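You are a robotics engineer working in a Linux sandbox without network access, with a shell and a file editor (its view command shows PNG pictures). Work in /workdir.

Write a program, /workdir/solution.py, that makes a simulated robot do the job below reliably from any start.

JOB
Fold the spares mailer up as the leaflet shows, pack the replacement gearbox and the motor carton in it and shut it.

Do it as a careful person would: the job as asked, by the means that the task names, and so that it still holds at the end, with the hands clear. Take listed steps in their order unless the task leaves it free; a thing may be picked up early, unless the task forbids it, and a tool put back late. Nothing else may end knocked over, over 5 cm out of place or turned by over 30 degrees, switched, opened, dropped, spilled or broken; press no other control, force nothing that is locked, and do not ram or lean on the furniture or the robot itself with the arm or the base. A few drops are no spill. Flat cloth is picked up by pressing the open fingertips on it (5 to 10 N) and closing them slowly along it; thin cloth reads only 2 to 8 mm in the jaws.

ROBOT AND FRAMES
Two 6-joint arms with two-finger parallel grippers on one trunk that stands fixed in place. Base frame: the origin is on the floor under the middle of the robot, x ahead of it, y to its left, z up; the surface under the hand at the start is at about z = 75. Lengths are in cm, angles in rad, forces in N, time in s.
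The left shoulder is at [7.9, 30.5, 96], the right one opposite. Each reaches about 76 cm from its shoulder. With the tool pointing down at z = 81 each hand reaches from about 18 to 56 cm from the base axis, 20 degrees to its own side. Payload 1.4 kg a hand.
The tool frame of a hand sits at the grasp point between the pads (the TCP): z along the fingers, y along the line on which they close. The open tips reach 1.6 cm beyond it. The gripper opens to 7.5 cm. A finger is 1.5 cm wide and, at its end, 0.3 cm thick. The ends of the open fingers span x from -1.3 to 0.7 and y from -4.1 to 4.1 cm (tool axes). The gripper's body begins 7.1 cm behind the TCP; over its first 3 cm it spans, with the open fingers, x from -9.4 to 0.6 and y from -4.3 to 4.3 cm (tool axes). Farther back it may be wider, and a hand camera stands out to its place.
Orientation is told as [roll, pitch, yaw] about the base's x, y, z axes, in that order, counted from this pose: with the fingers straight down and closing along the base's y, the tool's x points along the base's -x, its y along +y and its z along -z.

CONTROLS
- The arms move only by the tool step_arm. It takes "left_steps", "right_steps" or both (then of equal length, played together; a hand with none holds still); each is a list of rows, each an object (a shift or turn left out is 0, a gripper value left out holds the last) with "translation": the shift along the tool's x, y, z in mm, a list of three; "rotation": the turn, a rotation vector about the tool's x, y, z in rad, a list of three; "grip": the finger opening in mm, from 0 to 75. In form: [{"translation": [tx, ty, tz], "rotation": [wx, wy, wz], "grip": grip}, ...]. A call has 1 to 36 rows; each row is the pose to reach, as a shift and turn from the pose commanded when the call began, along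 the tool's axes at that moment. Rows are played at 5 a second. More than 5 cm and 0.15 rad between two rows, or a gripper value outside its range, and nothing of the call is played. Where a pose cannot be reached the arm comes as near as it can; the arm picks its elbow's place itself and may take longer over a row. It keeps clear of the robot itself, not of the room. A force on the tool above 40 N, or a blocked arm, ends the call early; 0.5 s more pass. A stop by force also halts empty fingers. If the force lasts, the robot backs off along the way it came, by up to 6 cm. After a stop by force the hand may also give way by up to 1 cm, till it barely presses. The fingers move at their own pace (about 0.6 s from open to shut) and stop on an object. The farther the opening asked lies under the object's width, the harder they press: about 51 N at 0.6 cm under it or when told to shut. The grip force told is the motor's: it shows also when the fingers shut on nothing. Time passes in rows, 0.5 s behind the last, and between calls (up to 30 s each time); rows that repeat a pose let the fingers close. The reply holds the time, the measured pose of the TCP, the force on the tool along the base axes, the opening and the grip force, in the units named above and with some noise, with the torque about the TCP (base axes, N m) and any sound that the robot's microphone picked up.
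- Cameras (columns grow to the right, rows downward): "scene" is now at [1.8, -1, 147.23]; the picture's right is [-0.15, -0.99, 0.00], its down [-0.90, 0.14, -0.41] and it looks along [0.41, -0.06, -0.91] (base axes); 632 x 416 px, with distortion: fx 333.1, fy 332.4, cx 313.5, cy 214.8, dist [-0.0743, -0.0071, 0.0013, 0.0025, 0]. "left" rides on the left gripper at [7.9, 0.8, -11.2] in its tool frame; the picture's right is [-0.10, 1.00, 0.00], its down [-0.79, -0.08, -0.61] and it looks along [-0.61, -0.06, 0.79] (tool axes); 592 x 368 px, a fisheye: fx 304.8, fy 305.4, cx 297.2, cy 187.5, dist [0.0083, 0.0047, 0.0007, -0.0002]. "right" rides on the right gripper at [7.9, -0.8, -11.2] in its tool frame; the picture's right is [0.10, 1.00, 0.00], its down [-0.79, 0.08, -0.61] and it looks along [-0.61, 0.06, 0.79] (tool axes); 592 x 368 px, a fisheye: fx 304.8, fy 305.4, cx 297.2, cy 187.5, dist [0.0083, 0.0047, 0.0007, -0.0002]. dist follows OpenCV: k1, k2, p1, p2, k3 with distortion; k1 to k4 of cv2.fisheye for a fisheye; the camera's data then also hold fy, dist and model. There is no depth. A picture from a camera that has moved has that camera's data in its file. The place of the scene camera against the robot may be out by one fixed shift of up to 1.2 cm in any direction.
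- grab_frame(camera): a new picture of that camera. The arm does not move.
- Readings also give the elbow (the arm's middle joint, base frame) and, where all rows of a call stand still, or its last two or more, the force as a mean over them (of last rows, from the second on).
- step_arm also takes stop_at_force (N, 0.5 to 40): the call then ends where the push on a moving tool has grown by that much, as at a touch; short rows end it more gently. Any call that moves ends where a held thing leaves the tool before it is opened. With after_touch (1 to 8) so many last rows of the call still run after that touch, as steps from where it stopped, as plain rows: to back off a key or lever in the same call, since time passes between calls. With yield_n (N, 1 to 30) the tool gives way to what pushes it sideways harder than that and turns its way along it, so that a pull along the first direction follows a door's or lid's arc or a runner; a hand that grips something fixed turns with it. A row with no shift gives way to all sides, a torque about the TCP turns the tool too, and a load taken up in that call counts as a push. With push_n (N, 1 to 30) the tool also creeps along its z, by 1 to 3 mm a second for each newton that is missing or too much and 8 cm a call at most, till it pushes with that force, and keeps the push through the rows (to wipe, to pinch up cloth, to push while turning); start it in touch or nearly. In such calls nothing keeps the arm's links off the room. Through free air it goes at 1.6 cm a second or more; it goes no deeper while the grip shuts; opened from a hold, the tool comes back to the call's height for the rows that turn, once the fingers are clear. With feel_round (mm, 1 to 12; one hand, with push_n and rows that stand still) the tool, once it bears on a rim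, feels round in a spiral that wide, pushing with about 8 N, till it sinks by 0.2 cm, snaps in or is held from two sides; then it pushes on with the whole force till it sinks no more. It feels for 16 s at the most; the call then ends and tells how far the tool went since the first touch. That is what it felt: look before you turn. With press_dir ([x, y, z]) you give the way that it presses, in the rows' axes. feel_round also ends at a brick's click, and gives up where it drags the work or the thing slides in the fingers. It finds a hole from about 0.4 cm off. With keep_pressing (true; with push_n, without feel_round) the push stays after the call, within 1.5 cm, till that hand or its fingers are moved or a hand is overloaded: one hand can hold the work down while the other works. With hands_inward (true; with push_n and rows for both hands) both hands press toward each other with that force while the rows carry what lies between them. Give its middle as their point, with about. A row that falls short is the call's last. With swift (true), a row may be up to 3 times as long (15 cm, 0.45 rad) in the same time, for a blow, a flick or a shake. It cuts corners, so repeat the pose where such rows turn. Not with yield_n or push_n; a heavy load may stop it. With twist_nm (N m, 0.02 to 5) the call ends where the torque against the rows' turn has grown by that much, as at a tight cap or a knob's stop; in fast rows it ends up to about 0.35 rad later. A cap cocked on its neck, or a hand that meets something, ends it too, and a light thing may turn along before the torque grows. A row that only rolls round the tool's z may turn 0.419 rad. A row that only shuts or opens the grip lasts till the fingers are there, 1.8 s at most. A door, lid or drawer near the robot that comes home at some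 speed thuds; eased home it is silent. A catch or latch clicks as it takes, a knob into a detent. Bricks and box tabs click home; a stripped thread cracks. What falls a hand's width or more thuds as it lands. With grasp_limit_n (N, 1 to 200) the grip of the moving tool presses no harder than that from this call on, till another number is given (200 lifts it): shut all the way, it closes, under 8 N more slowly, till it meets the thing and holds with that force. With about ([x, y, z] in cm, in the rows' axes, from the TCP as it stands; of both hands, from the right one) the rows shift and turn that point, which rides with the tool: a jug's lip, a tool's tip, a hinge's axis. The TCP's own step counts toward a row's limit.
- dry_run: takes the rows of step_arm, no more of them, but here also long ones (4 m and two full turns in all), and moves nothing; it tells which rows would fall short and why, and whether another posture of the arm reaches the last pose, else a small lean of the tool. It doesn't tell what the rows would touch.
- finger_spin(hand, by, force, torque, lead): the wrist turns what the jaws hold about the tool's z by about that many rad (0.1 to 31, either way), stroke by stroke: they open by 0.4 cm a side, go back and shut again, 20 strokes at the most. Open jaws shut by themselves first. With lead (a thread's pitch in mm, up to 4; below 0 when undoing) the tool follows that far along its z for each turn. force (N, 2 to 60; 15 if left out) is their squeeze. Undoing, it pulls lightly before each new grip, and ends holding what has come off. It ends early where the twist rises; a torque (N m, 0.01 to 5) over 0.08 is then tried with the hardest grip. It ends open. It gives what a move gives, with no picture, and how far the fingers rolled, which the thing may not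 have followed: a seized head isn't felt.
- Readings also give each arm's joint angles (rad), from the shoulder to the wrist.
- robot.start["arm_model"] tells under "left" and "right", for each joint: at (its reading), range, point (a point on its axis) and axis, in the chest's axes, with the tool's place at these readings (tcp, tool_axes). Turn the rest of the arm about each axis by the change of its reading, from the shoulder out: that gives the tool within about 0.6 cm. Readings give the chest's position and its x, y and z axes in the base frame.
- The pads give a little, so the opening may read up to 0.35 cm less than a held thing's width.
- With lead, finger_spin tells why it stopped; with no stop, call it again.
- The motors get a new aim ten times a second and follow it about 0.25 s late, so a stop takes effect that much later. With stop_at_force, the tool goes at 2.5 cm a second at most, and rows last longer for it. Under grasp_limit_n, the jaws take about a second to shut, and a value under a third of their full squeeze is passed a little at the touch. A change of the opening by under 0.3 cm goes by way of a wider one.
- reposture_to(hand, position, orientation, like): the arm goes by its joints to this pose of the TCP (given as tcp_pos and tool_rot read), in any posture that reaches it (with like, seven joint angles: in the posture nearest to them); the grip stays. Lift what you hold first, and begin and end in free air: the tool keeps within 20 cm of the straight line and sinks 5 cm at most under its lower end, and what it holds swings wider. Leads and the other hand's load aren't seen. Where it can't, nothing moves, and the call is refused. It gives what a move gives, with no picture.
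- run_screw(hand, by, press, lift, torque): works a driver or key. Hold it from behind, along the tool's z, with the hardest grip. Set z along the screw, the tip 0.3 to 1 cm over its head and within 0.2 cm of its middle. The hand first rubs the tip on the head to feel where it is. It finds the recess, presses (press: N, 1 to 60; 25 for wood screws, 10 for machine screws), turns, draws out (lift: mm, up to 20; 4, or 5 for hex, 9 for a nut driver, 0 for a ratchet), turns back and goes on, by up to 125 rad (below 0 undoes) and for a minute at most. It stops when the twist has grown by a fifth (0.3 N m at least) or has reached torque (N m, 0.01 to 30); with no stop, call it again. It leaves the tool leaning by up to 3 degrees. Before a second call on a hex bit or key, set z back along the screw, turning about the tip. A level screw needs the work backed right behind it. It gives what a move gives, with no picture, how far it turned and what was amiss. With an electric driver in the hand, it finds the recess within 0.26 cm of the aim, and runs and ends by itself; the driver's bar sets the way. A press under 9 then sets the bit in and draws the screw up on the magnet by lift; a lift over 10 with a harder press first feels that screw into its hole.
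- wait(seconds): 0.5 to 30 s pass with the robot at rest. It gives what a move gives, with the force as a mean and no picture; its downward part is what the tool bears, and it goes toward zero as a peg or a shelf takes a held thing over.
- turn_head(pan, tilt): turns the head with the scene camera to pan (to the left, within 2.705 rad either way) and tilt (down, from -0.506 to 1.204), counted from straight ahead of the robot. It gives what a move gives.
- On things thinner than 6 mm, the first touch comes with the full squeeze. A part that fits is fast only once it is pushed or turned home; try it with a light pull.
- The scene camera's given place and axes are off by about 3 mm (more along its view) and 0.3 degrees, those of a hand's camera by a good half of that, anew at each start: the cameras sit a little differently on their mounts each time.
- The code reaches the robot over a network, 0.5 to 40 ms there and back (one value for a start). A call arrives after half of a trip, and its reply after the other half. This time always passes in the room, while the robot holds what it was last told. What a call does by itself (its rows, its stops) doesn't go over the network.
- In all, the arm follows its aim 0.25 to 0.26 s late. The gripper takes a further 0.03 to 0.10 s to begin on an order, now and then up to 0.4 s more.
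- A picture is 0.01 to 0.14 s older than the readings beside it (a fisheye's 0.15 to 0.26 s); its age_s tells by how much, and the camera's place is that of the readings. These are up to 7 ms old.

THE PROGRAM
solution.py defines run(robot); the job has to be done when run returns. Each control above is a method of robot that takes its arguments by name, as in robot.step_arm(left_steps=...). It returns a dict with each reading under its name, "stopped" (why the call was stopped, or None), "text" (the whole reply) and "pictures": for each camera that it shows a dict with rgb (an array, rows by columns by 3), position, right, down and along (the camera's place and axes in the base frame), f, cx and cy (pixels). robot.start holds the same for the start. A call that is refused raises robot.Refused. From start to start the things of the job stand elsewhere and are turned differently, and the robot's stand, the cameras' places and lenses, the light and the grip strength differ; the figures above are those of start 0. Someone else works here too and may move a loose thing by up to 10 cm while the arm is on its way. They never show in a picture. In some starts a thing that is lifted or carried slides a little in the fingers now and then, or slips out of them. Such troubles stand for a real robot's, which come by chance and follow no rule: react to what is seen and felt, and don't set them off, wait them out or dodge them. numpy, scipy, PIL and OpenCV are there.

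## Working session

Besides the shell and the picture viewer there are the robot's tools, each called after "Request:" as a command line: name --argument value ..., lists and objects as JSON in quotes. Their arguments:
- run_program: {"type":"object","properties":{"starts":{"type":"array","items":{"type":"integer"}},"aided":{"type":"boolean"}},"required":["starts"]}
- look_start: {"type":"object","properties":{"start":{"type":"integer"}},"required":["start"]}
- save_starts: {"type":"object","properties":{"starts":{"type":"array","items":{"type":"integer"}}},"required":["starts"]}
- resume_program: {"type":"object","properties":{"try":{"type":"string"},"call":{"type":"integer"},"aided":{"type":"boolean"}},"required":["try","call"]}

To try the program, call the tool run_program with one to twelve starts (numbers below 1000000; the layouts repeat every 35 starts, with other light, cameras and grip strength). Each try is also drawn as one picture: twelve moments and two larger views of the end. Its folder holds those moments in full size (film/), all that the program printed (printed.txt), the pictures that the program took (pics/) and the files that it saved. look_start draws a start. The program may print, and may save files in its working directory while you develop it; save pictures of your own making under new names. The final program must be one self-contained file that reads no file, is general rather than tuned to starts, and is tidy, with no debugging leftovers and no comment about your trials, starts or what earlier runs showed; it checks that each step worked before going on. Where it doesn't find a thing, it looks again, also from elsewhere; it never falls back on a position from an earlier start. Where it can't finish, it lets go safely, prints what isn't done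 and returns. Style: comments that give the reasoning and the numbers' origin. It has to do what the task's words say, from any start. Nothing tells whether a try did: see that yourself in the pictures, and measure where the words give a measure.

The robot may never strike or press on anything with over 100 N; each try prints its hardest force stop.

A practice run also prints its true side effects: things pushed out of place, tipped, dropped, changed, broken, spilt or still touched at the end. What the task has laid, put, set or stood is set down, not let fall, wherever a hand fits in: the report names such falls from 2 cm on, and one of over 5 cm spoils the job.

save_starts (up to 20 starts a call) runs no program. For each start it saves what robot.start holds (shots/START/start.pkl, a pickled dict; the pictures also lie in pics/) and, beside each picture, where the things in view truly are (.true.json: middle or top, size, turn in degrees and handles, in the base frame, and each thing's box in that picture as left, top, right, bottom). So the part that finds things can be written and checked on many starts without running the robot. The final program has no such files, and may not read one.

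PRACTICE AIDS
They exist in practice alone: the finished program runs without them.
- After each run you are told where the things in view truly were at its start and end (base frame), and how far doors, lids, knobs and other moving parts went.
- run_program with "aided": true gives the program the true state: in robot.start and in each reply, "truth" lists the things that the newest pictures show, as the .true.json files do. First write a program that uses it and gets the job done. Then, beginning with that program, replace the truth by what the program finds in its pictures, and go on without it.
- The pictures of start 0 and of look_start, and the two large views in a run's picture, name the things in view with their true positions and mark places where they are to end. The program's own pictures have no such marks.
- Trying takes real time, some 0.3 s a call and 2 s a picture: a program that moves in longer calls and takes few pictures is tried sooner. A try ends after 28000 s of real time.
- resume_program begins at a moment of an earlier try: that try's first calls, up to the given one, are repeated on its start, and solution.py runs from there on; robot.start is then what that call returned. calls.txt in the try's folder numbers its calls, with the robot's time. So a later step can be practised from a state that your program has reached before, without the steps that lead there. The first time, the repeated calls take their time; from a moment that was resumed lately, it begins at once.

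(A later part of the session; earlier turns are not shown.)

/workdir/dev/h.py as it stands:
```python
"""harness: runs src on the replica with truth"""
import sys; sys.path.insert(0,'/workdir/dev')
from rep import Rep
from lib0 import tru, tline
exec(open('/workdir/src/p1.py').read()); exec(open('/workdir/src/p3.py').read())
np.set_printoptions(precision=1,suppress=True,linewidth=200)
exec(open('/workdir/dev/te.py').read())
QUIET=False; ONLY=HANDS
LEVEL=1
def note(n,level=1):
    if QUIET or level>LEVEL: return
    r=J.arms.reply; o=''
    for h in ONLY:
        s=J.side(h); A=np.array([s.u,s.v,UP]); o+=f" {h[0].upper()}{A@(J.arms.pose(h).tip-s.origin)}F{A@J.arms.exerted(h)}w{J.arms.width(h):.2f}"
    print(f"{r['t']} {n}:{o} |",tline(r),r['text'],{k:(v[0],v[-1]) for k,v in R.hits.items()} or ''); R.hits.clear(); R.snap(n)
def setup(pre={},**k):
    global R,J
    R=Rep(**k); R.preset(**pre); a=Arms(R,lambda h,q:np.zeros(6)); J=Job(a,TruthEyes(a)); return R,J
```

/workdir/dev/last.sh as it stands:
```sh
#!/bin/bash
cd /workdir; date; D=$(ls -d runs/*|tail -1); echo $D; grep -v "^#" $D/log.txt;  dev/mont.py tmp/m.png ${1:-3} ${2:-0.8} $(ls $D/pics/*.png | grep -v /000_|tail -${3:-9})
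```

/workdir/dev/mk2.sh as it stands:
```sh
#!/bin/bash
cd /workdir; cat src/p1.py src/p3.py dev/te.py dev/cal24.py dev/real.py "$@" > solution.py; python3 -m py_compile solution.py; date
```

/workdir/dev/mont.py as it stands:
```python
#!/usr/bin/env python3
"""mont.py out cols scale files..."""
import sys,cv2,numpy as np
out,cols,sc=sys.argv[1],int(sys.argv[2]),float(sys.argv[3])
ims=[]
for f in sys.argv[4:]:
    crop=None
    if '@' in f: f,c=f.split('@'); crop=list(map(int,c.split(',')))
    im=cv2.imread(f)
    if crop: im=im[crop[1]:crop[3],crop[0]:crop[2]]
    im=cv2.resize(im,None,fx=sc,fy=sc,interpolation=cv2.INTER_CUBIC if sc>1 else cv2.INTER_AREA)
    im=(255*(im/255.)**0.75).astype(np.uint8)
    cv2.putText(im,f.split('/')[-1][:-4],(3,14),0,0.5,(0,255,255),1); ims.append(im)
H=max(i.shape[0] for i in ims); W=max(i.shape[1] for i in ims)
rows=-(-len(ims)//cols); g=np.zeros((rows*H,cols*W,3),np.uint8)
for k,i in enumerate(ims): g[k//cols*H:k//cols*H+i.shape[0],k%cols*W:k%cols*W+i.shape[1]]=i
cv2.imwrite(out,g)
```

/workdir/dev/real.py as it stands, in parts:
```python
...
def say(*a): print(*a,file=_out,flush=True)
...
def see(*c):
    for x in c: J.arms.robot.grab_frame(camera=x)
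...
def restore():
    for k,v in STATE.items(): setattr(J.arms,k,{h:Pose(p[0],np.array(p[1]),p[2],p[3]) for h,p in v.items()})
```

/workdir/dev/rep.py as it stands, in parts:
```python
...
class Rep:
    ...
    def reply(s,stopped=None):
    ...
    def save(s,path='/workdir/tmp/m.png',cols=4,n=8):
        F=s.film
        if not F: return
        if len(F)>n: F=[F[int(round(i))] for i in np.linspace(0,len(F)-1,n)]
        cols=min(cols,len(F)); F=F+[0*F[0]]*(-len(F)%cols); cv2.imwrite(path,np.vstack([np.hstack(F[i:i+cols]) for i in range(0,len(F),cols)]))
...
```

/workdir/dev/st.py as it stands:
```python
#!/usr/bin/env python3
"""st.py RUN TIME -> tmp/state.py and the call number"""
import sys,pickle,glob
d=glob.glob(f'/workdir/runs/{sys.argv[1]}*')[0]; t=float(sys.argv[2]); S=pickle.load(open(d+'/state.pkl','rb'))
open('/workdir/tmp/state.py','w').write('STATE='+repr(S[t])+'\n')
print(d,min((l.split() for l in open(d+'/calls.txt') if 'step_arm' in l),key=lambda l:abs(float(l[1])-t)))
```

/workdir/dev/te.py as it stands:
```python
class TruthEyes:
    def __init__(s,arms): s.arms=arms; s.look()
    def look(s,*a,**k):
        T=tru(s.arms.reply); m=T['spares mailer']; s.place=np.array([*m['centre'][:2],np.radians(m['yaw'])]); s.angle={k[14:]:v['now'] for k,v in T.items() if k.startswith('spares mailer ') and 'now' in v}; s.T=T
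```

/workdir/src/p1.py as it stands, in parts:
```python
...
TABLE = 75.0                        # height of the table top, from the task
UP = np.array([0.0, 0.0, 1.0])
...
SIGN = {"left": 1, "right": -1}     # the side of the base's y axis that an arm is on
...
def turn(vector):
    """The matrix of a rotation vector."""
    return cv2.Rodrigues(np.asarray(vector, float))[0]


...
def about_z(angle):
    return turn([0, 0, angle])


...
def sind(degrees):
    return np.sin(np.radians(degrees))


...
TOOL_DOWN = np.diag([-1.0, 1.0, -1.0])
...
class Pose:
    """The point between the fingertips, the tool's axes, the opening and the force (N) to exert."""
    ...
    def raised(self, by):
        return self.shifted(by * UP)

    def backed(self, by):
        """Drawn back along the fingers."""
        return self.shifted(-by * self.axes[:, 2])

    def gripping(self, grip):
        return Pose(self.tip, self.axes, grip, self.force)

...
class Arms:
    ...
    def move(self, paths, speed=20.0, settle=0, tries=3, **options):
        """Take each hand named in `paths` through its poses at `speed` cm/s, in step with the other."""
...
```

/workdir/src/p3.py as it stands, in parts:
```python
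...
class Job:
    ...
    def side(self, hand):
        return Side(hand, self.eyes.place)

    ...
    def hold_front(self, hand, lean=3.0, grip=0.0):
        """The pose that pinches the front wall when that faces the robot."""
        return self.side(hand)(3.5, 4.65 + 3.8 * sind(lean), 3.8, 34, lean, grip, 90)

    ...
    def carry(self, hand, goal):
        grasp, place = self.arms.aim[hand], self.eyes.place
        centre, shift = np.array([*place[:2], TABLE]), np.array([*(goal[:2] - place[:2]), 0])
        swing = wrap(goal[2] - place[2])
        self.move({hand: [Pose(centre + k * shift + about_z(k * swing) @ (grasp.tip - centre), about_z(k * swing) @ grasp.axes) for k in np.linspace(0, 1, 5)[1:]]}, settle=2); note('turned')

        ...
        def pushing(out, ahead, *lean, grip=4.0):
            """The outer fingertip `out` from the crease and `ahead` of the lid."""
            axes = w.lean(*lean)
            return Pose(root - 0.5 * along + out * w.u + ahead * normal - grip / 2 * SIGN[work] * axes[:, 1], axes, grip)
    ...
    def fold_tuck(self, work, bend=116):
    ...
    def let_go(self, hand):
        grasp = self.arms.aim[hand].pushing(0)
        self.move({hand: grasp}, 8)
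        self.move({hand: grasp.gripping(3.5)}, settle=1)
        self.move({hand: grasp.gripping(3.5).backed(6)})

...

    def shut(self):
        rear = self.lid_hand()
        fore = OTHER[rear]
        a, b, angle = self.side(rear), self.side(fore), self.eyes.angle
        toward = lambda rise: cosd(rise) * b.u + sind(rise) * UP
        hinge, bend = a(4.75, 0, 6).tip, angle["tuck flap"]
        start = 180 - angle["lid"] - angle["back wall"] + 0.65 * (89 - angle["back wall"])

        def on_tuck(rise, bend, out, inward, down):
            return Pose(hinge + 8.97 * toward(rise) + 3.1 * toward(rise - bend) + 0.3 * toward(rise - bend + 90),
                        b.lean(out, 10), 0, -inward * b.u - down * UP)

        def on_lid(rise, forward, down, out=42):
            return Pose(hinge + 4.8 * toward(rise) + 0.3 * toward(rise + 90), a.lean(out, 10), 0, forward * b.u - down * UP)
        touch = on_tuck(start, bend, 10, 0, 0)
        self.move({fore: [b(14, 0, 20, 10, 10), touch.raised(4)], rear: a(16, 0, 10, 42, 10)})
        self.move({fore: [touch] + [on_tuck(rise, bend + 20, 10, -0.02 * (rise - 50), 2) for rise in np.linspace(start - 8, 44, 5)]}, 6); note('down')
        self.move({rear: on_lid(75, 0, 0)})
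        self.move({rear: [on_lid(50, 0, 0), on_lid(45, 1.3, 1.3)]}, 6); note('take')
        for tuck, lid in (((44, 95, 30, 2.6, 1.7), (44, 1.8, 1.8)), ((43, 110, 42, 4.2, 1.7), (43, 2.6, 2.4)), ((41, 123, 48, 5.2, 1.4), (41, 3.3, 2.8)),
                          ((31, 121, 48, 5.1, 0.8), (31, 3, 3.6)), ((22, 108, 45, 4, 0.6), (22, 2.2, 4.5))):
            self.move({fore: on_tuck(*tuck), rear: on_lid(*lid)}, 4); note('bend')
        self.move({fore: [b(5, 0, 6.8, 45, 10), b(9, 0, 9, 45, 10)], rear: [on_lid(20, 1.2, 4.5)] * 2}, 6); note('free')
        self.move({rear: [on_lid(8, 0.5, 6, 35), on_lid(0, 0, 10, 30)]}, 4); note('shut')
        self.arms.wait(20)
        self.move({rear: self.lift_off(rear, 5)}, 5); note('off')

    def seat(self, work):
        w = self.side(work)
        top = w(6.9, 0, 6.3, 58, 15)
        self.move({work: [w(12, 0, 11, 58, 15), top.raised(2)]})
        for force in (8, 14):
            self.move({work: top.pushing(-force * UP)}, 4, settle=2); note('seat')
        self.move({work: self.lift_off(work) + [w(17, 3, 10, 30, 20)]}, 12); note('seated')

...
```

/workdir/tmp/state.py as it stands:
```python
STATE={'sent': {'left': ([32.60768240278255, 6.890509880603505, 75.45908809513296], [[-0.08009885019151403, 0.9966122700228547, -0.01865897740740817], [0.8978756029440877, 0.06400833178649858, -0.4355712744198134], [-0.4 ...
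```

View /workdir/tmp/grid0.png

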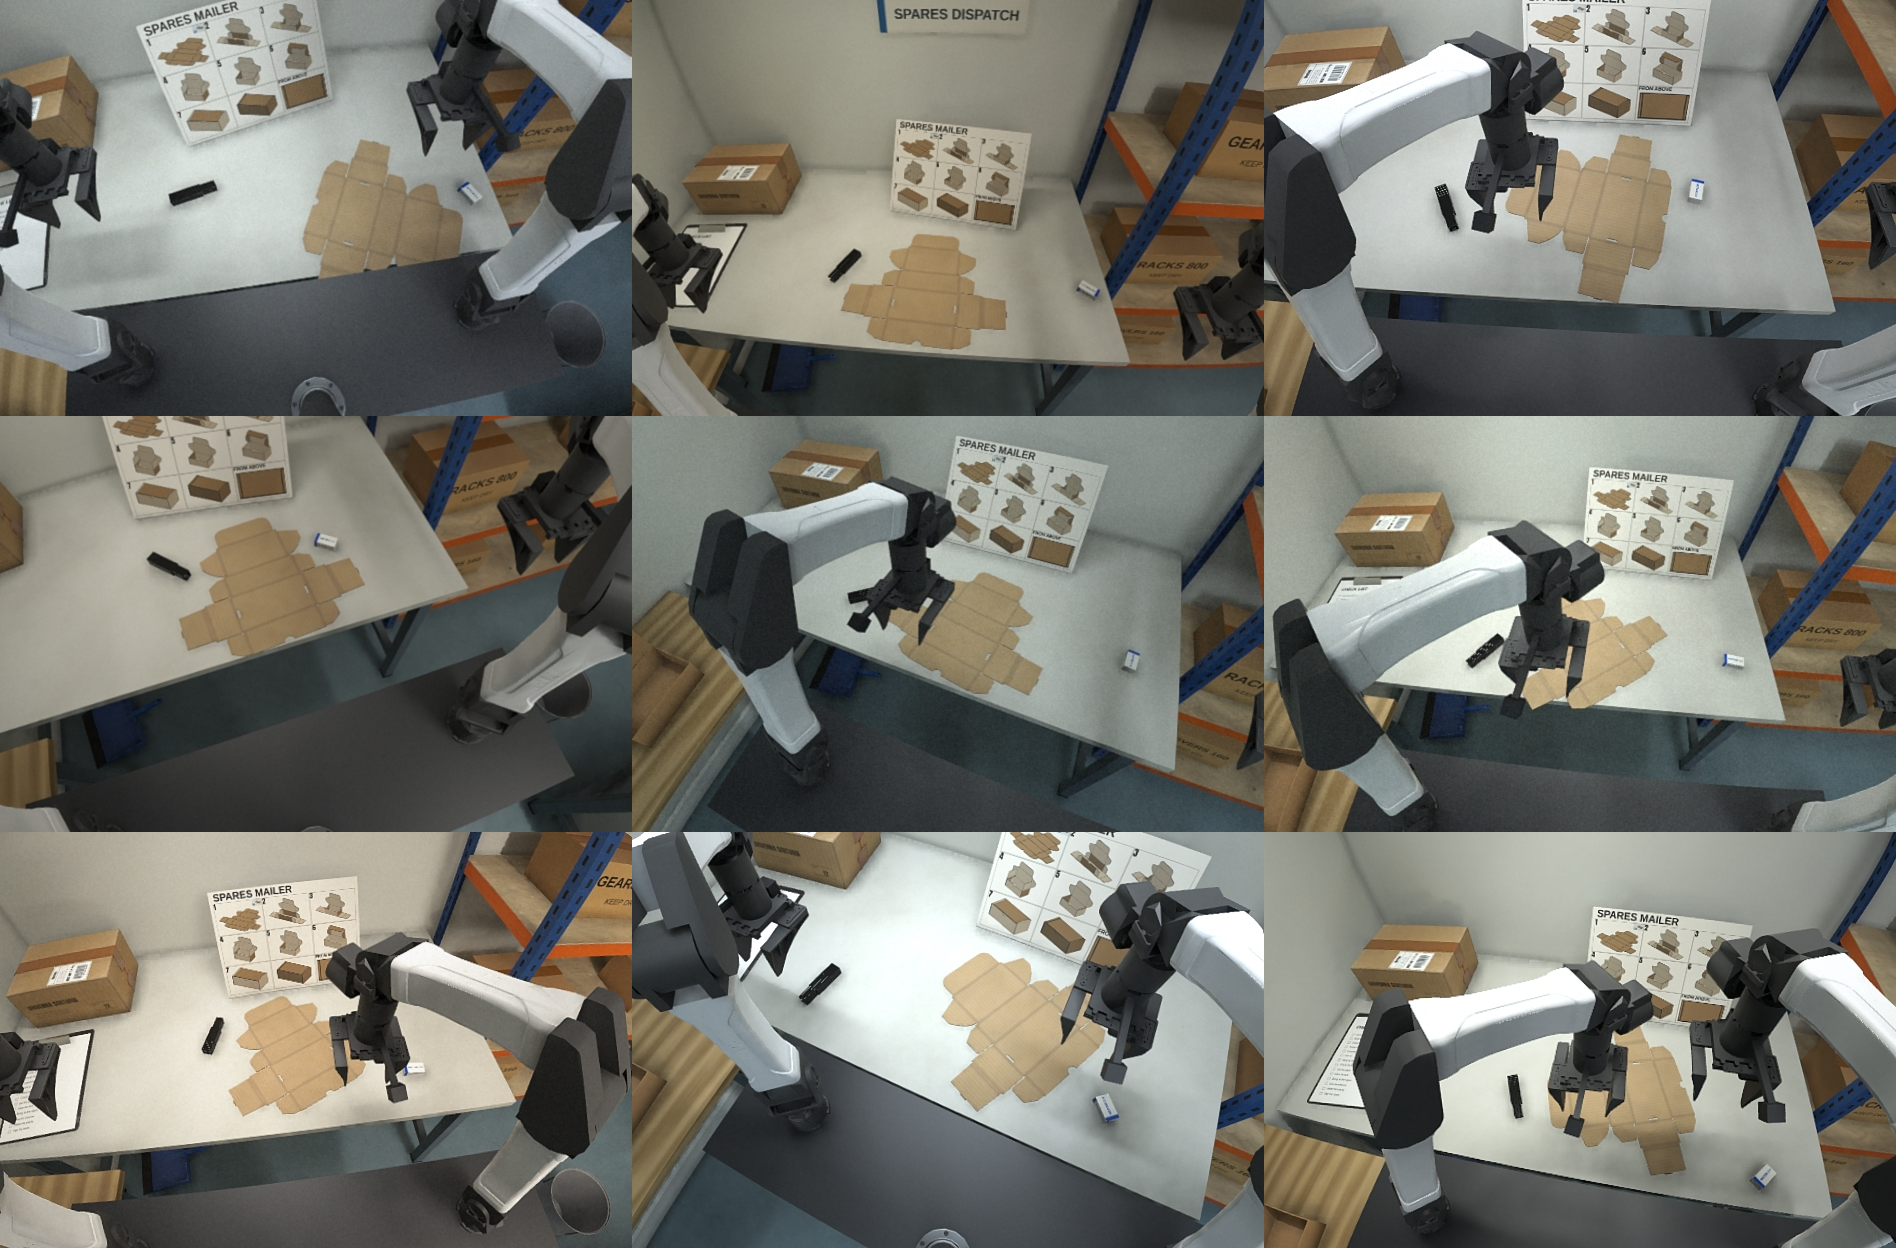

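```bash
cd /workdir && python3 - <<'E'
s=open('src/p3.py').read()
s=s.replace('''    def shut(self):''','''    def pick(self, hand, name):
        x, y, yaw = self.eyes.part[name]
        for roll, lean in sorted(((r, l) for r in range(-27, 28, 3) for l in (22, 33)), key=lambda c: abs(c[0]) + c[1] / 10):
            poses = [Pose([x, y, TABLE + 0.5 + 1.2 * abs(sind(roll))],
                          about_z(yaw + flip) @ turn([np.radians(roll), 0, 0]) @ turn([0, -np.radians(lean), 0]) @ TOOL_DOWN, 6) for flip in (0, np.pi)]
            room = [min(self.arms.room(hand, p), self.arms.room(hand, p.backed(9))) for p in poses]
            if max(room) > 0.1:
                break
        grasp = poses[np.argmax(room)]
        self.move({hand: [grasp.backed(9), grasp.backed(3), grasp.raised(1.6 * abs(sind(roll)))]}); note(f'at {roll} {lean}')
        self.move({hand: grasp.gripping(0)}, settle=2); note('grip')
        self.move({hand: grasp.gripping(0).backed(9)}); note('up')
        return lean

    def pack(self, hand, name, v, back):
        out = self.pick(hand, name)
        w = self.side(hand)
        down = w(0, v, 0.9, out, back, 0, 90)
        self.move({hand: [w(20, 8, 12, out, back, 0, 90), w(0, 8, 10, out, back, 0, 90), w(0, v + 1, 8.5, out, back, 0, 90)]}); note('over')
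        self.move({hand: [w(0, v, 3.5, out, back, 0, 90), down]}, 8, settle=1); note('in')
        self.move({hand: down.gripping(3.5)}, settle=1); note('open')
        self.move({hand: [w(0, v, 3.5, out, back, 3.5, 90), w(0, v + 1, 8.5, out, back, 3.5, 90), w(0, 8, 10, out, back, 3.5, 90), w(22, 6, 12, out, 10, 0, 45)]}); note('out')

    def shut(self):''')
open('src/p3.py','w').write(s)
s=open('dev/te.py').read()
s=s.replace("s.T=T","s.T=T; s.part={k:np.array([*T[n]['centre'][:2],np.radians(T[n]['yaw'])]) for k,n in (('gearbox','replacement gearbox'),('carton','motor carton')) if n in T}")
open('dev/te.py','w').write(s)
E
cat > tmp/t5.py <<'E'
exec(open('/workdir/dev/h.py').read())
R,J=setup(pose=(42.7,0,-90),items=((56,16,-102),(53,-25,6)),pre=dict(F=(86,89),B=(84,84),LID=2,T=float(sys.argv[1]),lfe=(85,89),rfe=(85,89),lbe=(80,89),rbe=(80,89),lo=(48,90),ro=(48,90),lt=(48,90),rt=(48,90),li=(55,90),ri=(55,90),lw=97,rw=89)); R.views=[(90,3,380,260,9,(0,0,9)),(0,10,380,260,9,(0,0,9))]
J.pack('left','gearbox',1.6,-4); J.pack('right','carton',-1.9,12); J.eyes.look(); print(J.eyes.part); R.film=[R.film[i] for i in (3,4,10,11)]; R.save(n=12)
E
python3 tmp/t5.py 45 | dev/f.sh
```

```text
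5.5 at 3 22: L 16.4 -13.4 1. F -1 0 -1 w6.00 R 32. 12.7 19.7 F 0 0 0 w7.50 | M 42.7 -0.0 -90 F=89 B=84 LID=2 T=45 lfe=88 rfe=88 lbe=88 rbe=88 lo=89 ro=89 lt=89 rt=89 li=89 ri=89 lw=97 rw=89
6.5 grip: L 16.3 -13.4 1. F -1 0 -1 w2.62 | 
7.5 up: L 19.5 -13.6 8.6 F 0 0 1 w2.61 | 
10.7 over: L 0. 2.7 8.3 F 0 0 1 w2.61 | tilt1
12.5 in: L -0.2 1.5 1.7 F -1 0 -3 w2.61 | tilt4 T=66
13.3 open: L -0.3 1.3 1.7 F -1 0 -3 w3.50 | tilt4 B=82
16.1 out: L 22. 5.6 11.9 F 0 0 1 | T=44
19.3 at 0 22: R 25.2 -10. 0.6 F 0 0 -1 w6.00 | 
20.3 grip: R 25.2 -10. 0.6 F 0 0 -1 w2.78 | 
21.3 up: R 25.5 -7.3 8.9 F 0 0 0 w2.78 | 
25.9 over: R 0. -0.9 8.6 F 0 0 0 w2.78 | LID=-1
27.7 in: R -0.2 -2.1 1.5 F -1 0 -2 w2.78 | T=51
28.5 open: R -0.3 -2.2 1.5 F -1 0 -2 w3.50 | 
31.5 out: L 22. 5.9 11.9 F 0 0 1 R 22.1 5.9 11.9 F 0 0 1 | LID=2 T=44
{'gearbox': array([41. , -0.5, -1.6]), 'carton': array([44.9,  0.6,  1.5])}
```

View /workdir/tmp/m.png

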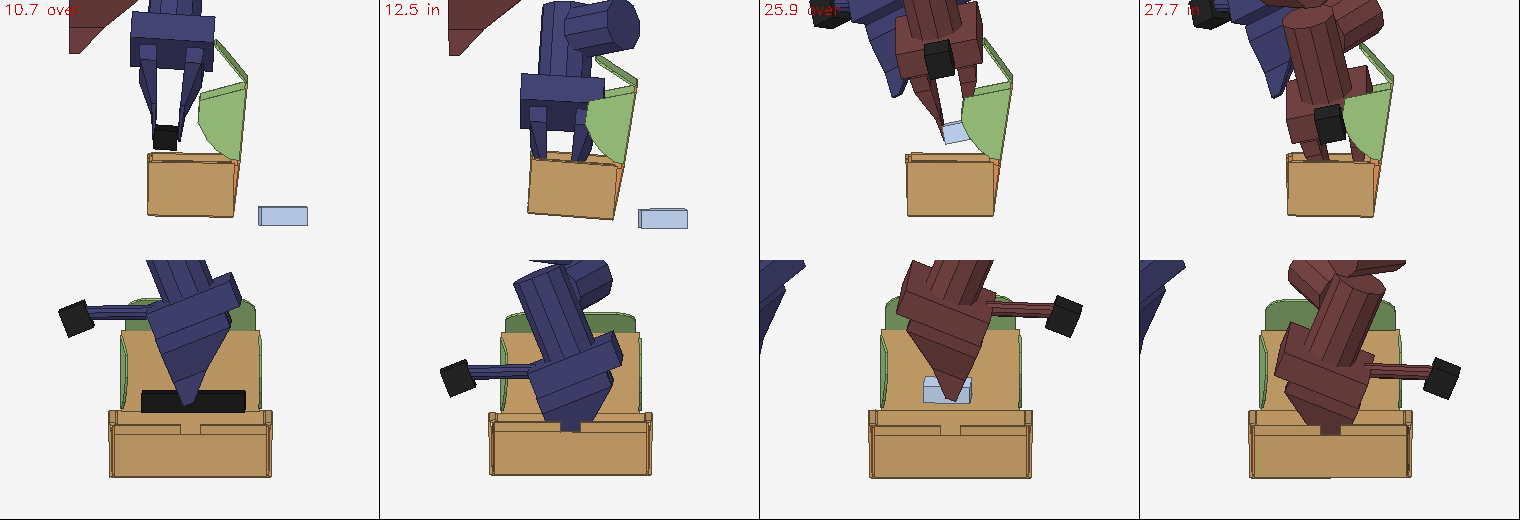

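```bash
cd /workdir && dev/st.py 045 356.4 && cat > dev/e19.py <<'E'
def run(robot):
    J=setup(robot); look=lambda:(see('scene'),J.eyes.look()); restore(); look()
    try:
        J.seat('left'); look()
        J.let_go('right'); J.move({'right':J.side('right')(22,6,12,22,10,0,45)}); look()
        J.pack('left','gearbox',1.6,-2); look(); J.pack('right','carton',-1.9,12); look(); say(J.eyes.part)
        g=J.hold_front('right',5,3.5); J.move({'right':g.backed(6)}); J.move({'right':g},12); J.move({'right':g.gripping(0)},settle=1)
        J.move({'right':J.hold_front('right').pushing(-12*UP)},8); look()
        J.fold_tuck('left',122); look()
        J.move({'left':J.side('left')(26,4,14,20,10)}); J.move({'right':J.arms.aim['right'].pushing(0)},8)
        J.carry('right',[40,0,np.pi]); J.let_go('right'); look()
        h=J.side('right'); J.move({'right':[h(-5,15,16,0,20),h(20,12,16,20,10)]}); look()
        J.shut(); look()
    except Failed as e: say(e); see('scene')
E
dev/mk2.sh tmp/state.py dev/e19.py
```

```text
/workdir/runs/045_start24 ['178', '356.4', 's', 'step_arm']
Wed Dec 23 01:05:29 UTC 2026
```

Request:
resume_program --try "045_start24" --call 178 --aided true

```text
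start 24: the program ran to its end; ended at 419 s after 36 calls; force stops 0; side effects: none; picture: runs/046_start24/film.png
truly, at the start (base frame, cm): spares mailer middle [37.6, -1.3, 75.1], turned -107.0 degrees; replacement gearbox middle [55.8, 15.9, 76.0], turned 77.0 degrees; spares mailer inside top [38.0, -1.4, 75.3], turned -107.0 degrees; motor carton middle [53.0, -25.1, 76.0], turned 6.0 degrees; spares mailer right inner wall middle [32.2, -18.7, 75.1], turned to -0.0 degrees (shut 90.0, open 0.0); spares mailer left inner wall middle [43.0, 16.2, 75.1], turned to -0.0 degrees (shut 90.0, open 0.0); clipboard middle [45.5, 71.0, 75.9], turned -84.0 degrees; spares mailer left front ear middle [33.6, 11.0, 75.1], turned to -0.0 degrees (shut 90.0, open 0.0); spares mailer right wall top middle [33.2, -15.7, 75.1], turned to -0.0 degrees (shut 90.0, open 0.0); spares mailer left wall top middle [42.1, 13.1, 75.1], turned to -0.0 degrees (shut 90.0, open 0.0); packing box middle [-7.0, 63.0, 79.0], turned 3.0 degrees; spares mailer left outer wall middle [41.1, 10.0, 75.1], turned to -0.0 degrees (shut 90.0, open 0.0); spares mailer right outer wall middle [34.1, -12.6, 75.1], turned to -0.0 degrees (shut 90.0, open 0.0); packing box lid middle [-7.5, 72.0, 89.0], turned to 105.0 degrees (shut 0.0, open 120.0); spares mailer right back ear middle [41.6, -13.5, 75.1], turned to 0.0 degrees (shut 90.0, open 0.0)
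truly, at the end (base frame, cm): spares mailer middle [56.0, 3.1, 79.8], turned -90.0 degrees; replacement gearbox middle [40.7, -0.8, 76.0], turned -89.0 degrees; spares mailer inside top [56.2, 3.1, 79.4], turned -90.0 degrees; motor carton middle [54.3, 3.8, 76.0], turned 95.0 degrees; spares mailer right back ear middle [59.0, -5.4, 77.2], turned to 89.4 degrees (shut 90.0, open 0.0); spares mailer right outer wall middle [59.0, -5.7, 79.9], turned to 89.6 degrees (shut 90.0, open 0.0); spares mailer right inner wall middle [59.2, -5.0, 79.9], turned to 100.2 degrees (shut 90.0, open 0.0); spares mailer right front ear middle [58.9, -5.4, 82.7], turned to 89.4 degrees (shut 90.0, open 0.0); spares mailer back wall middle [59.1, 3.1, 75.1], turned to 88.6 degrees (shut 90.0, open 0.0); spares mailer left front ear middle [58.8, 11.6, 82.7], turned to 89.4 degrees (shut 90.0, open 0.0); spares mailer right wall top middle [62.0, -5.4, 79.9], turned to 79.0 degrees (shut 90.0, open 0.0); spares mailer front wall middle [58.8, 3.1, 84.7], turned to 86.2 degrees (shut 90.0, open 0.0); spares mailer left outer wall middle [58.9, 12.0, 79.9], turned to 89.7 degrees (shut 90.0, open 0.0); spares mailer left inner wall middle [59.2, 11.3, 79.9], turned to 102.9 degrees (shut 90.0, open 0.0); spares mailer left wall top middle [62.0, 11.6, 79.9], turned to 76.2 degrees (shut 90.0, open 0.0); spares mailer right lid wing middle [66.5, -4.6, 77.4], turned to 88.6 degrees (shut 90.0, open 0.0)
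truly, parts that move: spares mailer right inner wall turns from 90 (shut) to 0 (open) degrees: -0 at the start, -0 to 111.1 on the way, 100.2 at the end; spares mailer left inner wall turns from 90 (shut) to 0 (open) degrees: -0 at the start, -0 to 110.9 on the way, 102.9 at the end; spares mailer left front ear turns from 90 (shut) to 0 (open) degrees: -0 at the start, -1.2 to 155.8 on the way, 89.4 at the end; spares mailer right wall top turns from 90 (shut) to 0 (open) degrees: -0 at the start, -0 to 94.1 on the way, 79 at the end; spares mailer left wall top turns from 90 (shut) to 0 (open) degrees: -0 at the start, -0 to 80.1 on the way, 76.2 at the end; spares mailer left outer wall turns from 90 (shut) to 0 (open) degrees: -0 at the start, -0 to 90.5 on the way, 89.7 at the end; spares mailer right outer wall turns from 90 (shut) to 0 (open) degrees: -0 at the start, -0 to 90.4 on the way, 89.6 at the end; packing box lid turns from 0 (shut) to 120 (open) degrees: 105 at the start, 105 to 105 on the way, 105 at the end
```

```bash
cd /workdir && dev/last.sh 3 0.9 9 | dev/f.sh
```

```text
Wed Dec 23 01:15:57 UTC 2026
runs/046_start24
360.6 seat: L 7.2 0.6 5.8 F -2 -1 -7 R 3.6 5.3 3.5 F -1 0 -12 w0.25 | M 42.7 -0.2 -90 F=86 B=78 LID=2 lfe=89 rfe=89 lbe=90 rbe=90 lo=90 ro=90 lt=76 rt=79 li=103 ri=100 lw=97 rw=89
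362.5 seat: L 7.3 0.6 5.6 F -2 -1 -13 | lt=78 li=101
365.0 seated: L 17. 3. 10. F 1 0 1 | 
375.4 at -3 22: L 20.7 -15. 1.1 F 1 0 -1 w6.00 R 22. 6. 11.7 F 1 1 2 | M 45.1 -1.5 -70 tilt79 T=46 lw=92
376.9 grip: L 20.8 -15. 1. F 1 0 -1 w2.54 | tilt79
378.1 up: L 17.9 -13.7 8.6 F 0 0 1 w2.54 | tilt79
385.0 over: L -0.1 2.6 8.4 F 0 0 0 w2.54 | tilt79
386.9 in: L -0.4 1.3 1.8 F -1 0 -3 w2.54 | M 46.9 -0.8 -76 tilt79
388.1 open: L -0.4 1.3 1.7 F -1 0 -3 w3.54 | M 47.6 -0.6 -78 tilt79
391.0 out: L 22. 6. 11.7 F 0 0 2 | tilt79
394.4 at 0 22: L 24.5 6.1 11.7 F 0 0 2 R 25.1 -0.1 0.6 F 0 0 -1 w6.00 | tilt79
395.9 grip: R 25. -0.2 0.6 F 0 0 -1 w2.72 | tilt79
397.1 up: R 24.7 3.1 8.5 F 0 1 2 w2.72 | tilt79
402.0 over: R -0.3 -1. 9.1 F 0 0 -2 w2.72 | M 50.8 0.2 -81 tilt79
404.0 in: R -2.2 -6.2 8.4 F -3 -7 -17 w2.72 | M 55.6 3.0 -85 tilt79
404.9 open: R -2.1 -7.2 8.4 F -3 -4 -14 w3.55 | M 56.3 3.1 -85 tilt88 B=88 lt=76 li=103
408.0 out: R 22.1 6.2 12. F 0 0 0 | M 56.0 3.1 -90 tilt89
{'gearbox': array([40.7, -0.8, -1.6]), 'carton': array([54.3,  3.8,  1.7])}
   ! 417.0 ['left hand out of reach, approached as far as the arm can: row 12 (row 12: joint 4 at its end (1 is at the shoulder); short by 1.9 cm and 0.122 rad)']
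a move was cut short
```

View /workdir/tmp/m.png

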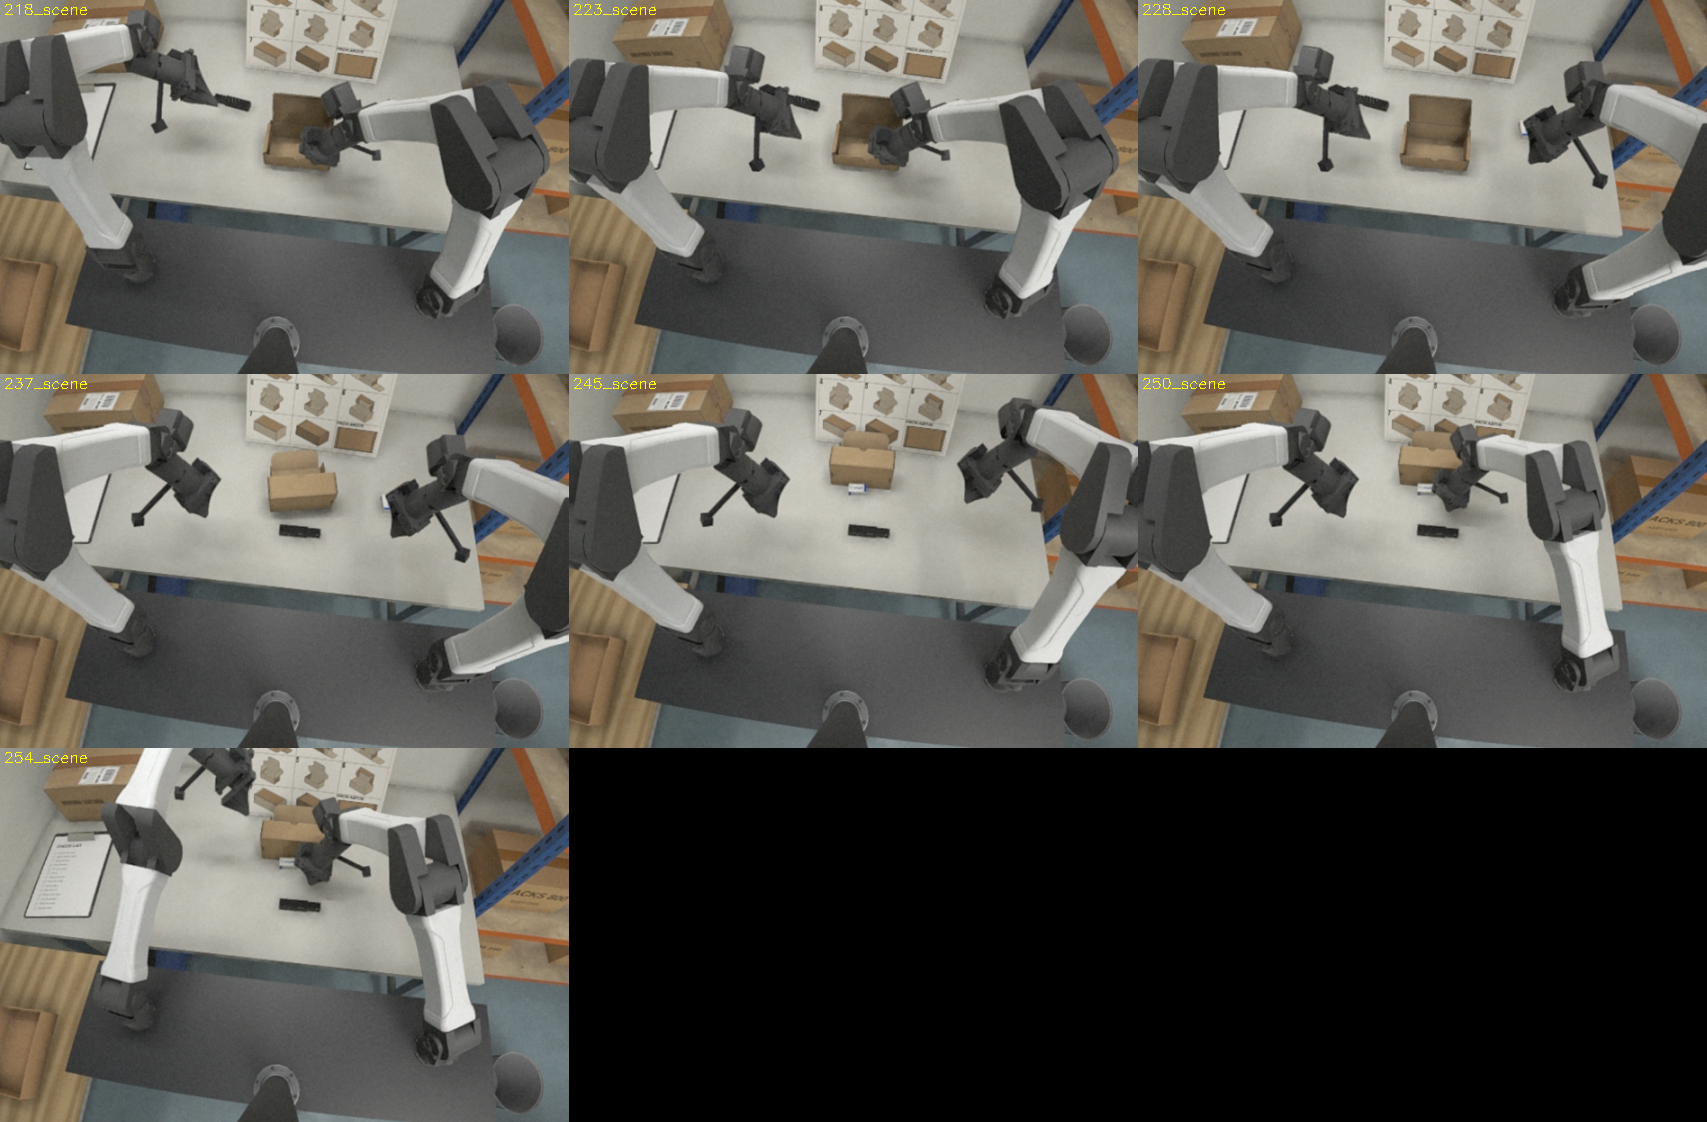

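```bash
cd /workdir && sed -n 175,192p runs/046_start24/calls.txt; ls runs/046_start24/film runs/046_start24/pics
```

```text
175 349.0 s wait
176 350.7 s step_arm
177 352.3 s step_arm
178 356.4 s step_arm
179 356.5 s grab_frame
180 358.0 s step_arm
181 360.6 s step_arm
182 362.5 s step_arm
183 365.0 s step_arm
184 365.1 s grab_frame
185 366.6 s step_arm
186 367.9 s step_arm
187 368.9 s step_arm
188 370.8 s step_arm
189 370.8 s grab_frame
190 375.4 s step_arm
191 376.9 s step_arm
192 378.1 s step_arm
runs/046_start24/film:
00_166s.png
01_187s.png
02_207s.png
03_234s.png
04_273s.png
05_305s.png
06_328s.png
07_356s.png
08_371s.png
09_391s.png
10_414s.png
11_419s.png

runs/046_start24/pics:
218_scene.json
218_scene.png
223_scene.json
223_scene.png
228_scene.json
228_scene.png
237_scene.json
237_scene.png
245_scene.json
245_scene.png
250_scene.json
250_scene.png
254_scene.json
254_scene.png
```

```bash
cd /workdir && for r in runs/03[3-9]* runs/04[0-5]*; do echo == $r; grep -v '^#' $r/log.txt | grep -E "click| close:| down:| slack| open:| off:" | sed -E 's/M\[.*tilt[0-9]+//; s/ (F|B|LID|T|lfe|rfe|lbe|rbe|lw|rw)=-?[0-9]+//g' | grep -B1 -A5 -E "close" | cut -c1-170 | tr -s ' '; done | tail -70
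```

```text
== runs/033_start24
== runs/034_start24
== runs/035_start24
== runs/036_start24
== runs/037_start24
== runs/038_start24
== runs/039_start24
161.5 down: L[19. 1.7 0.4]F[1.1 0.3 0.5]w0.00 | lo=8 lt=4 li=4
174.6 close: L[8.1 0.3 3.3]F[0.6 0.6 1.1]w0.93 | lo=90 lt=71 li=109
176.3 down: L[8.3 0.3 3.1]F[-0. -0.2 -7. ]w0.93 | lo=90 lt=78 li=103
 ! 178.1 ['heard: click']
178.1 down: L[8.3 0.5 2.7]F[ 0.3 0.4 -11.2]w0.93 | lo=90 lt=80 li=100
179.4 slack: L[8.2 0.4 2.9]F[ 0.1 0.2 -0.6]w0.93 | lo=90 lt=80 li=100
180.7 open: L[8.5 0.7 2.8]F[0.1 0.3 1.4]w3.54 | lo=90 lt=80 li=99
== runs/040_start24
== runs/041_start24
156.8 down: L[19.1 1.6 0.4]F[-0.8 -0.9 -0.3]w0.00 | lo=8 lt=4 li=4
168.2 close: L[8.3 0.1 2.8]F[0.3 1.3 2.3]w0.97 | lo=90 lt=73 li=107
 ! 170.7 ['heard: click']
170.7 down: L[8.4 1.3 1.5]F[ 1.2 0.2 -2.4]w0.98 | lo=90 lt=81 li=99
172.1 slack: L[8.3 1.1 1.5]F[0.6 0.3 0.9]w0.90 | lo=90 lt=82 li=99
173.7 open: L[8.4 0.6 2.3]F[0.4 0.8 1.9]w3.49 | lo=90 lt=81 li=98
175.6 off: L[17. 3. 10.1]F[-0.3 0.2 -0.3]w3.49 | lo=90 lt=81 li=98
258.0 down: R[19.1 1.6 0.5]F[-0.3 -0. -0.2]w0.00 | lo=90 ro=7 lt=81 rt=4 li=98 ri=4
270.2 close: R[ 8.1 -0.1 2.9]F[0.8 1.6 2.1]w0.93 | lo=90 ro=90 lt=81 rt=71 li=98 ri=109
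272.1 down: R[8. 0.1 2.6]F[ 0.2 -0.6 -6.9]w0.93 | lo=90 ro=90 lt=81 rt=77 li=98 ri=103
 ! 274.1 ['heard: click']
274.1 down: R[8.1 0.6 1.8]F[ 1.3 1.3 -8.4]w0.95 | lo=90 ro=90 lt=81 rt=81 li=98 ri=99
275.6 slack: R[7.9 0.4 2.1]F[-0.2 -0.7 -1.6]w0.93 | lo=90 ro=90 lt=81 rt=81 li=98 ri=99
277.1 open: R[8.4 0.6 2.3]F[-0. 0.5 1.4]w3.54 | lo=90 ro=90 lt=81 rt=80 li=98 ri=99
== runs/042_start24
162.9 down: L[19. 1.6 0.4]F[ 0.5 -0.1 0.5]w0.00 | lo=9 lt=5 li=4
175.6 close: L[8.4 0.1 2.6]F[0. 1.3 1.8]w0.92 | lo=90 lt=70 li=110
177.5 down: L[8.4 0.3 2.4]F[-0.2 -0.9 -7.6]w0.92 | lo=90 lt=71 li=110
 ! 179.5 ['heard: click']
179.5 down: L[8.4 0.4 2.2]F[ 0.2 -0.2 -12.2]w0.93 | lo=90 lt=80 li=100
180.8 slack: L[8.4 0.2 2.4]F[ 0. -0.4 -1. ]w0.93 | lo=90 lt=80 li=100
182.1 open: L[8.5 0.3 2.4]F[0.1 0.4 0.8]w3.53 | lo=90 lt=80 li=99
== runs/043_start24
== runs/044_start24
== runs/045_start24
174.7 down: L[3.9 5. 3.6]F[ -0.7 -0.1 -12.4]w0.26 R[18.9 1.5 1.1]F[1.3 0.3 1.1]w0.00 | ro=9 rt=6 ri=5
190.2 close: L[3.9 4.8 3.6]F[ -0.6 -0. -12.4]w0.25 R[8.2 0.1 2.9]F[0.3 0.9 1.2]w0.92 | ro=90 rt=70 ri=110
192.1 down: L[3.9 4.8 3.6]F[ -0.6 -0. -12.4]w0.25 R[8.2 0.2 2.6]F[-0.1 -1.1 -7.7]w0.93 | ro=90 rt=73 ri=107
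 ! 194.1 ['heard: click']
194.1 down: L[3.9 4.8 3.6]F[ -0.6 0. -12.3]w0.25 R[8.2 0.5 2.1]F[ 0.5 0.1 -11.2]w0.93 | ro=90 rt=80 ri=100
195.6 slack: L[3.9 4.8 3.6]F[ -0.6 0. -12.3]w0.25 R[8.1 0.2 2.5]F[-0.2 -0.7 -1.9]w0.93 | ro=90 rt=80 ri=100
196.9 open: L[3.9 4.8 3.6]F[ -0.6 0. -12.3]w0.25 R[8.4 0.3 2.4]F[0.2 0.8 1.2]w3.54 | ro=90 rt=80 ri=99
--
282.6 down: L[19. 1.6 1.2]F[0.2 0.2 0.4]w0.00 R[3.7 5.1 3.5]F[ -0.2 -0.2 -11.5]w0.25 | lo=10 ro=90 lt=6 rt=80 li=6 ri=99
294.2 close: L[8.6 0.3 2.3]F[-0.5 0.8 1.6]w0.93 R[3.7 5.1 3.6]F[ -0.4 -0.3 -11.7]w0.25 | lo=90 ro=90 lt=69 rt=80 li=111 ri=99
296.2 down: L[8.5 0.5 1.9]F[-0.1 0. -5.8]w0.93 R[3.7 5.1 3.5]F[ -0.5 -0.2 -11.7]w0.25 | lo=90 ro=90 lt=73 rt=80 li=107 ri=99
298.1 down: L[8.6 1.2 0.9]F[ 1.2 1.4 -6.6]w0.93 R[3.7 5.1 3.5]F[ -0.4 -0.3 -11.7]w0.25 | lo=90 ro=90 lt=75 rt=80 li=105 ri=99
300.0 down: L[8.6 1.4 0.7]F[ 1.7 1.5 -11.8]w0.93 R[3.6 5.1 3.5]F[ -0.4 -0.3 -11.7]w0.25 | lo=90 ro=90 lt=75 rt=80 li=105 ri=99
301.6 slack: L[8.4 1. 1. ]F[ 0.3 -0.4 -0.9]w0.95 R[3.6 5.2 3.5]F[ -0.5 -0.3 -11.8]w0.26 | lo=90 ro=90 lt=75 rt=80 li=105 ri=99
303.3 open: L[8.5 0.5 1.9]F[0. 0.6 1.8]w3.55 R[3.6 5.1 3.5]F[ -0.5 -0.3 -11.8]w0.26 | lo=90 ro=90 lt=75 rt=80 li=104 ri=99
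```

```bash
cd /workdir && python3 - <<'E'
s=open('src/p3.py').read()
s=s.replace("room = [min(self.arms.room(hand, p), self.arms.room(hand, p.backed(9))) for p in poses]","room = [min(self.arms.room(hand, p), self.arms.room(hand, p.backed(9)), SIGN[hand] * p.axes[1, 0] + 0.6) for p in poses]")
s=s.replace('''        for force in (8, 14):
            self.move({work: top.pushing(-force * UP)}, 4, settle=2); note('seat')''','''        for force in (10, 16, 22, 28):
            self.move({work: top.pushing(force * (0.25 * w.u - UP))}, 4, settle=2); note('seat')
            if "click" in self.arms.reply["text"]:
                break''')
open('src/p3.py','w').write(s)
E
dev/mk2.sh tmp/state.py dev/e19.py
```

```text
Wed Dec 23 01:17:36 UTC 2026
```

Request:
resume_program --try "045_start24" --call 178 --aided true

```text
start 24: the program ran to its end; ended at 454 s after 54 calls; force stops 0; side effects: none; picture: runs/047_start24/film.png
truly, at the start (base frame, cm): spares mailer middle [37.6, -1.3, 75.1], turned -107.0 degrees; replacement gearbox middle [55.8, 15.9, 76.0], turned 77.0 degrees; spares mailer inside top [38.0, -1.4, 75.3], turned -107.0 degrees; motor carton middle [53.0, -25.1, 76.0], turned 6.0 degrees; spares mailer right inner wall middle [32.2, -18.7, 75.1], turned to -0.0 degrees (shut 90.0, open 0.0); spares mailer left inner wall middle [43.0, 16.2, 75.1], turned to -0.0 degrees (shut 90.0, open 0.0); clipboard middle [45.5, 71.0, 75.9], turned -84.0 degrees; spares mailer left front ear middle [33.6, 11.0, 75.1], turned to -0.0 degrees (shut 90.0, open 0.0); spares mailer right wall top middle [33.2, -15.7, 75.1], turned to -0.0 degrees (shut 90.0, open 0.0); spares mailer left wall top middle [42.1, 13.1, 75.1],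 turned to -0.0 degrees (shut 90.0, open 0.0); packing box middle [-7.0, 63.0, 79.0], turned 3.0 degrees; spares mailer left outer wall middle [41.1, 10.0, 75.1], turned to -0.0 degrees (shut 90.0, open 0.0); spares mailer right outer wall middle [34.1, -12.6, 75.1], turned to -0.0 degrees (shut 90.0, open 0.0); packing box lid middle [-7.5, 72.0, 89.0], turned to 105.0 degrees (shut 0.0, open 120.0); spares mailer right back ear middle [41.6, -13.5, 75.1], turned to 0.0 degrees (shut 90.0, open 0.0)
truly, at the end (base frame, cm): spares mailer middle [41.4, 0.9, 75.1], turned -176.0 degrees; replacement gearbox middle [41.4, 3.4, 76.3], turned -3.0 degrees; spares mailer inside top [41.4, 0.5, 75.3], turned -176.0 degrees; motor carton middle [41.8, -0.9, 76.3], turned -2.0 degrees; spares mailer tuck flap middle [41.9, -6.5, 91.4], turned to 57.9 degrees (shut 90.0, open 0.0); spares mailer lid middle [41.9, -6.5, 85.1], turned to -9.1 degrees (shut 90.0, open 0.0); spares mailer right lid wing middle [34.0, -5.1, 85.8], turned to 88.5 degrees (shut 90.0, open 0.0); spares mailer left lid wing middle [49.3, -4.0, 85.8], turned to 94.5 degrees (shut 90.0, open 0.0); spares mailer back wall middle [41.7, -4.3, 78.1], turned to 78.3 degrees (shut 90.0, open 0.0); spares mailer right back ear middle [33.1, -2.9, 78.3], turned to 89.5 degrees (shut 90.0, open 0.0); spares mailer left back ear middle [50.1, -1.7, 78.3], turned to 89.4 degrees (shut 90.0, open 0.0); spares mailer right wall top middle [32.9, 0.3, 81.1], turned to 78.9 degrees (shut 90.0, open 0.0); spares mailer left wall top middle [49.9, 1.5, 81.1], turned to 78.5 degrees (shut 90.0, open 0.0); spares mailer right inner wall middle [33.2, 0.3, 78.3], turned to 100.2 degrees (shut 90.0, open 0.0); spares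 mailer right outer wall middle [32.5, 0.3, 78.1], turned to 89.5 degrees (shut 90.0, open 0.0); spares mailer left inner wall middle [49.5, 1.5, 78.3], turned to 100.7 degrees (shut 90.0, open 0.0)
truly, parts that move: spares mailer right inner wall turns from 90 (shut) to 0 (open) degrees: -0 at the start, -0 to 100.2 on the way, 100.2 at the end; spares mailer left inner wall turns from 90 (shut) to 0 (open) degrees: -0 at the start, -0 to 104.5 on the way, 100.7 at the end; spares mailer left front ear turns from 90 (shut) to 0 (open) degrees: -0 at the start, -0 to -0 on the way, -0 at the end; spares mailer right wall top turns from 90 (shut) to 0 (open) degrees: -0 at the start, -0 to 79.1 on the way, 78.9 at the end; spares mailer left wall top turns from 90 (shut) to 0 (open) degrees: -0 at the start, -0 to 80.5 on the way, 78.5 at the end; spares mailer left outer wall turns from 90 (shut) to 0 (open) degrees: -0 at the start, -0 to 89.7 on the way, 89.5 at the end; spares mailer right outer wall turns from 90 (shut) to 0 (open) degrees: -0 at the start, -0 to 89.6 on the way, 89.5 at the end; packing box lid turns from 0 (shut) to 120 (open) degrees: 105 at the start, 105 to 105 on the way, 105 at the end
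```

```bash
cd /workdir && dev/last.sh 3 0.9 6 | dev/f.sh
```

```text
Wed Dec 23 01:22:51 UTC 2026
runs/047_start24
361.0 seat: L 7.6 0.5 5.8 F -2 -1 -10 R 3.6 5.3 3.5 F -1 0 -12 w0.25 | M 42.7 -0.2 -90 F=86 B=78 LID=2 rfe=89 lbe=90 rbe=90 lo=90 ro=90 lt=77 rt=79 li=102 ri=100 lw=97 rw=89
362.9 seat: L 7.7 0.4 5.6 F 0 -1 -16 | lt=79 li=100
   ! 364.9 ['heard: click']
364.9 seat: L 7.9 0.8 5.3 F 1 -1 -22 | 
367.8 seated: L 16.7 2.9 10.1 F 1 0 1 | 
378.6 at 6 22: L 20.7 -15.6 1.3 F 0 0 -1 w6.00 R 22.3 6.1 11.8 F 0 0 1 | M 42.3 0.3 -89 T=46
379.7 grip: L 20.7 -15.5 0.8 F 0 0 0 w2.54 | 
380.9 up: L 24.3 -15.3 8.4 F 0 0 1 w2.54 | 
384.2 over: L -0. 2.7 8.5 F 0 0 0 w2.53 | 
386.1 in: L -0.2 1.3 1.5 F 0 0 -2 w2.53 | tilt2
387.3 open: L -0.3 1.2 1.5 F 0 0 -2 w3.53 | LID=-4
390.2 out: L 22.1 5.7 12.1 F 0 0 0 | 
393.6 at 0 22: L 22.3 5. 12.1 F 0 0 0 R 25.6 -9.8 0.7 F 0 -1 -1 w6.00 | 
395.1 grip: R 25.6 -10. 0.7 F 0 -1 -1 w2.69 | 
396.3 up: R 25.8 -6.6 8.3 F 0 1 2 w2.69 | 
401.0 over: R -0.1 -0.9 8.6 F 0 0 0 w2.69 | T=57
403.0 in: R -0.3 -2.1 1.4 F 0 -1 -2 w2.69 | 
403.9 open: R -0.2 -2.1 1.3 F 0 0 -1 w3.50 | 
407.1 out: R 22. 6.1 12.1 F 0 0 0 | 
{'gearbox': array([39.6,  0.2,  1.5]), 'carton': array([43.9,  0.4,  1.5])}
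416.0 round: L 3.6 -5.3 16.6 F 0 0 -1 w5.48 R 3.9 5.2 3.5 F 0 0 -12 w0.26 | M 42.2 -0.1 -91 LID=-2
417.5 pinch: L 3.5 -8.1 17.9 F 0 1 -1 w0.20 | LID=-6 T=24
420.3 bent: L 3.1 -10. 13.6 F -2 -8 -4 w0.20 R 4. 3.7 3.6 F 0 2 -10 w0.26 | M 44.1 -0.7 -93 F=84 LID=-24 T=116 lw=94
432.5 back: L 3.1 -8.3 17.3 F 2 2 0 w0.20 | LID=-3 T=54
437.8 off: L 20. -3. 16.1 F 0 0 0 | LID=-9 T=56
444.9 turned: L 25.9 3.9 14. F 0 0 0 R -6.3 7.5 4. F -1 0 -1 w0.26 | M 41.4 0.9 -176 tilt1
   ! 452.9 ['left hand out of reach, approached as far as the arm can: row 10 (row 10: joint 4 at its end (1 is at the shoulder); short by 1.0 cm and 0.0 rad)']
a move was cut short
```

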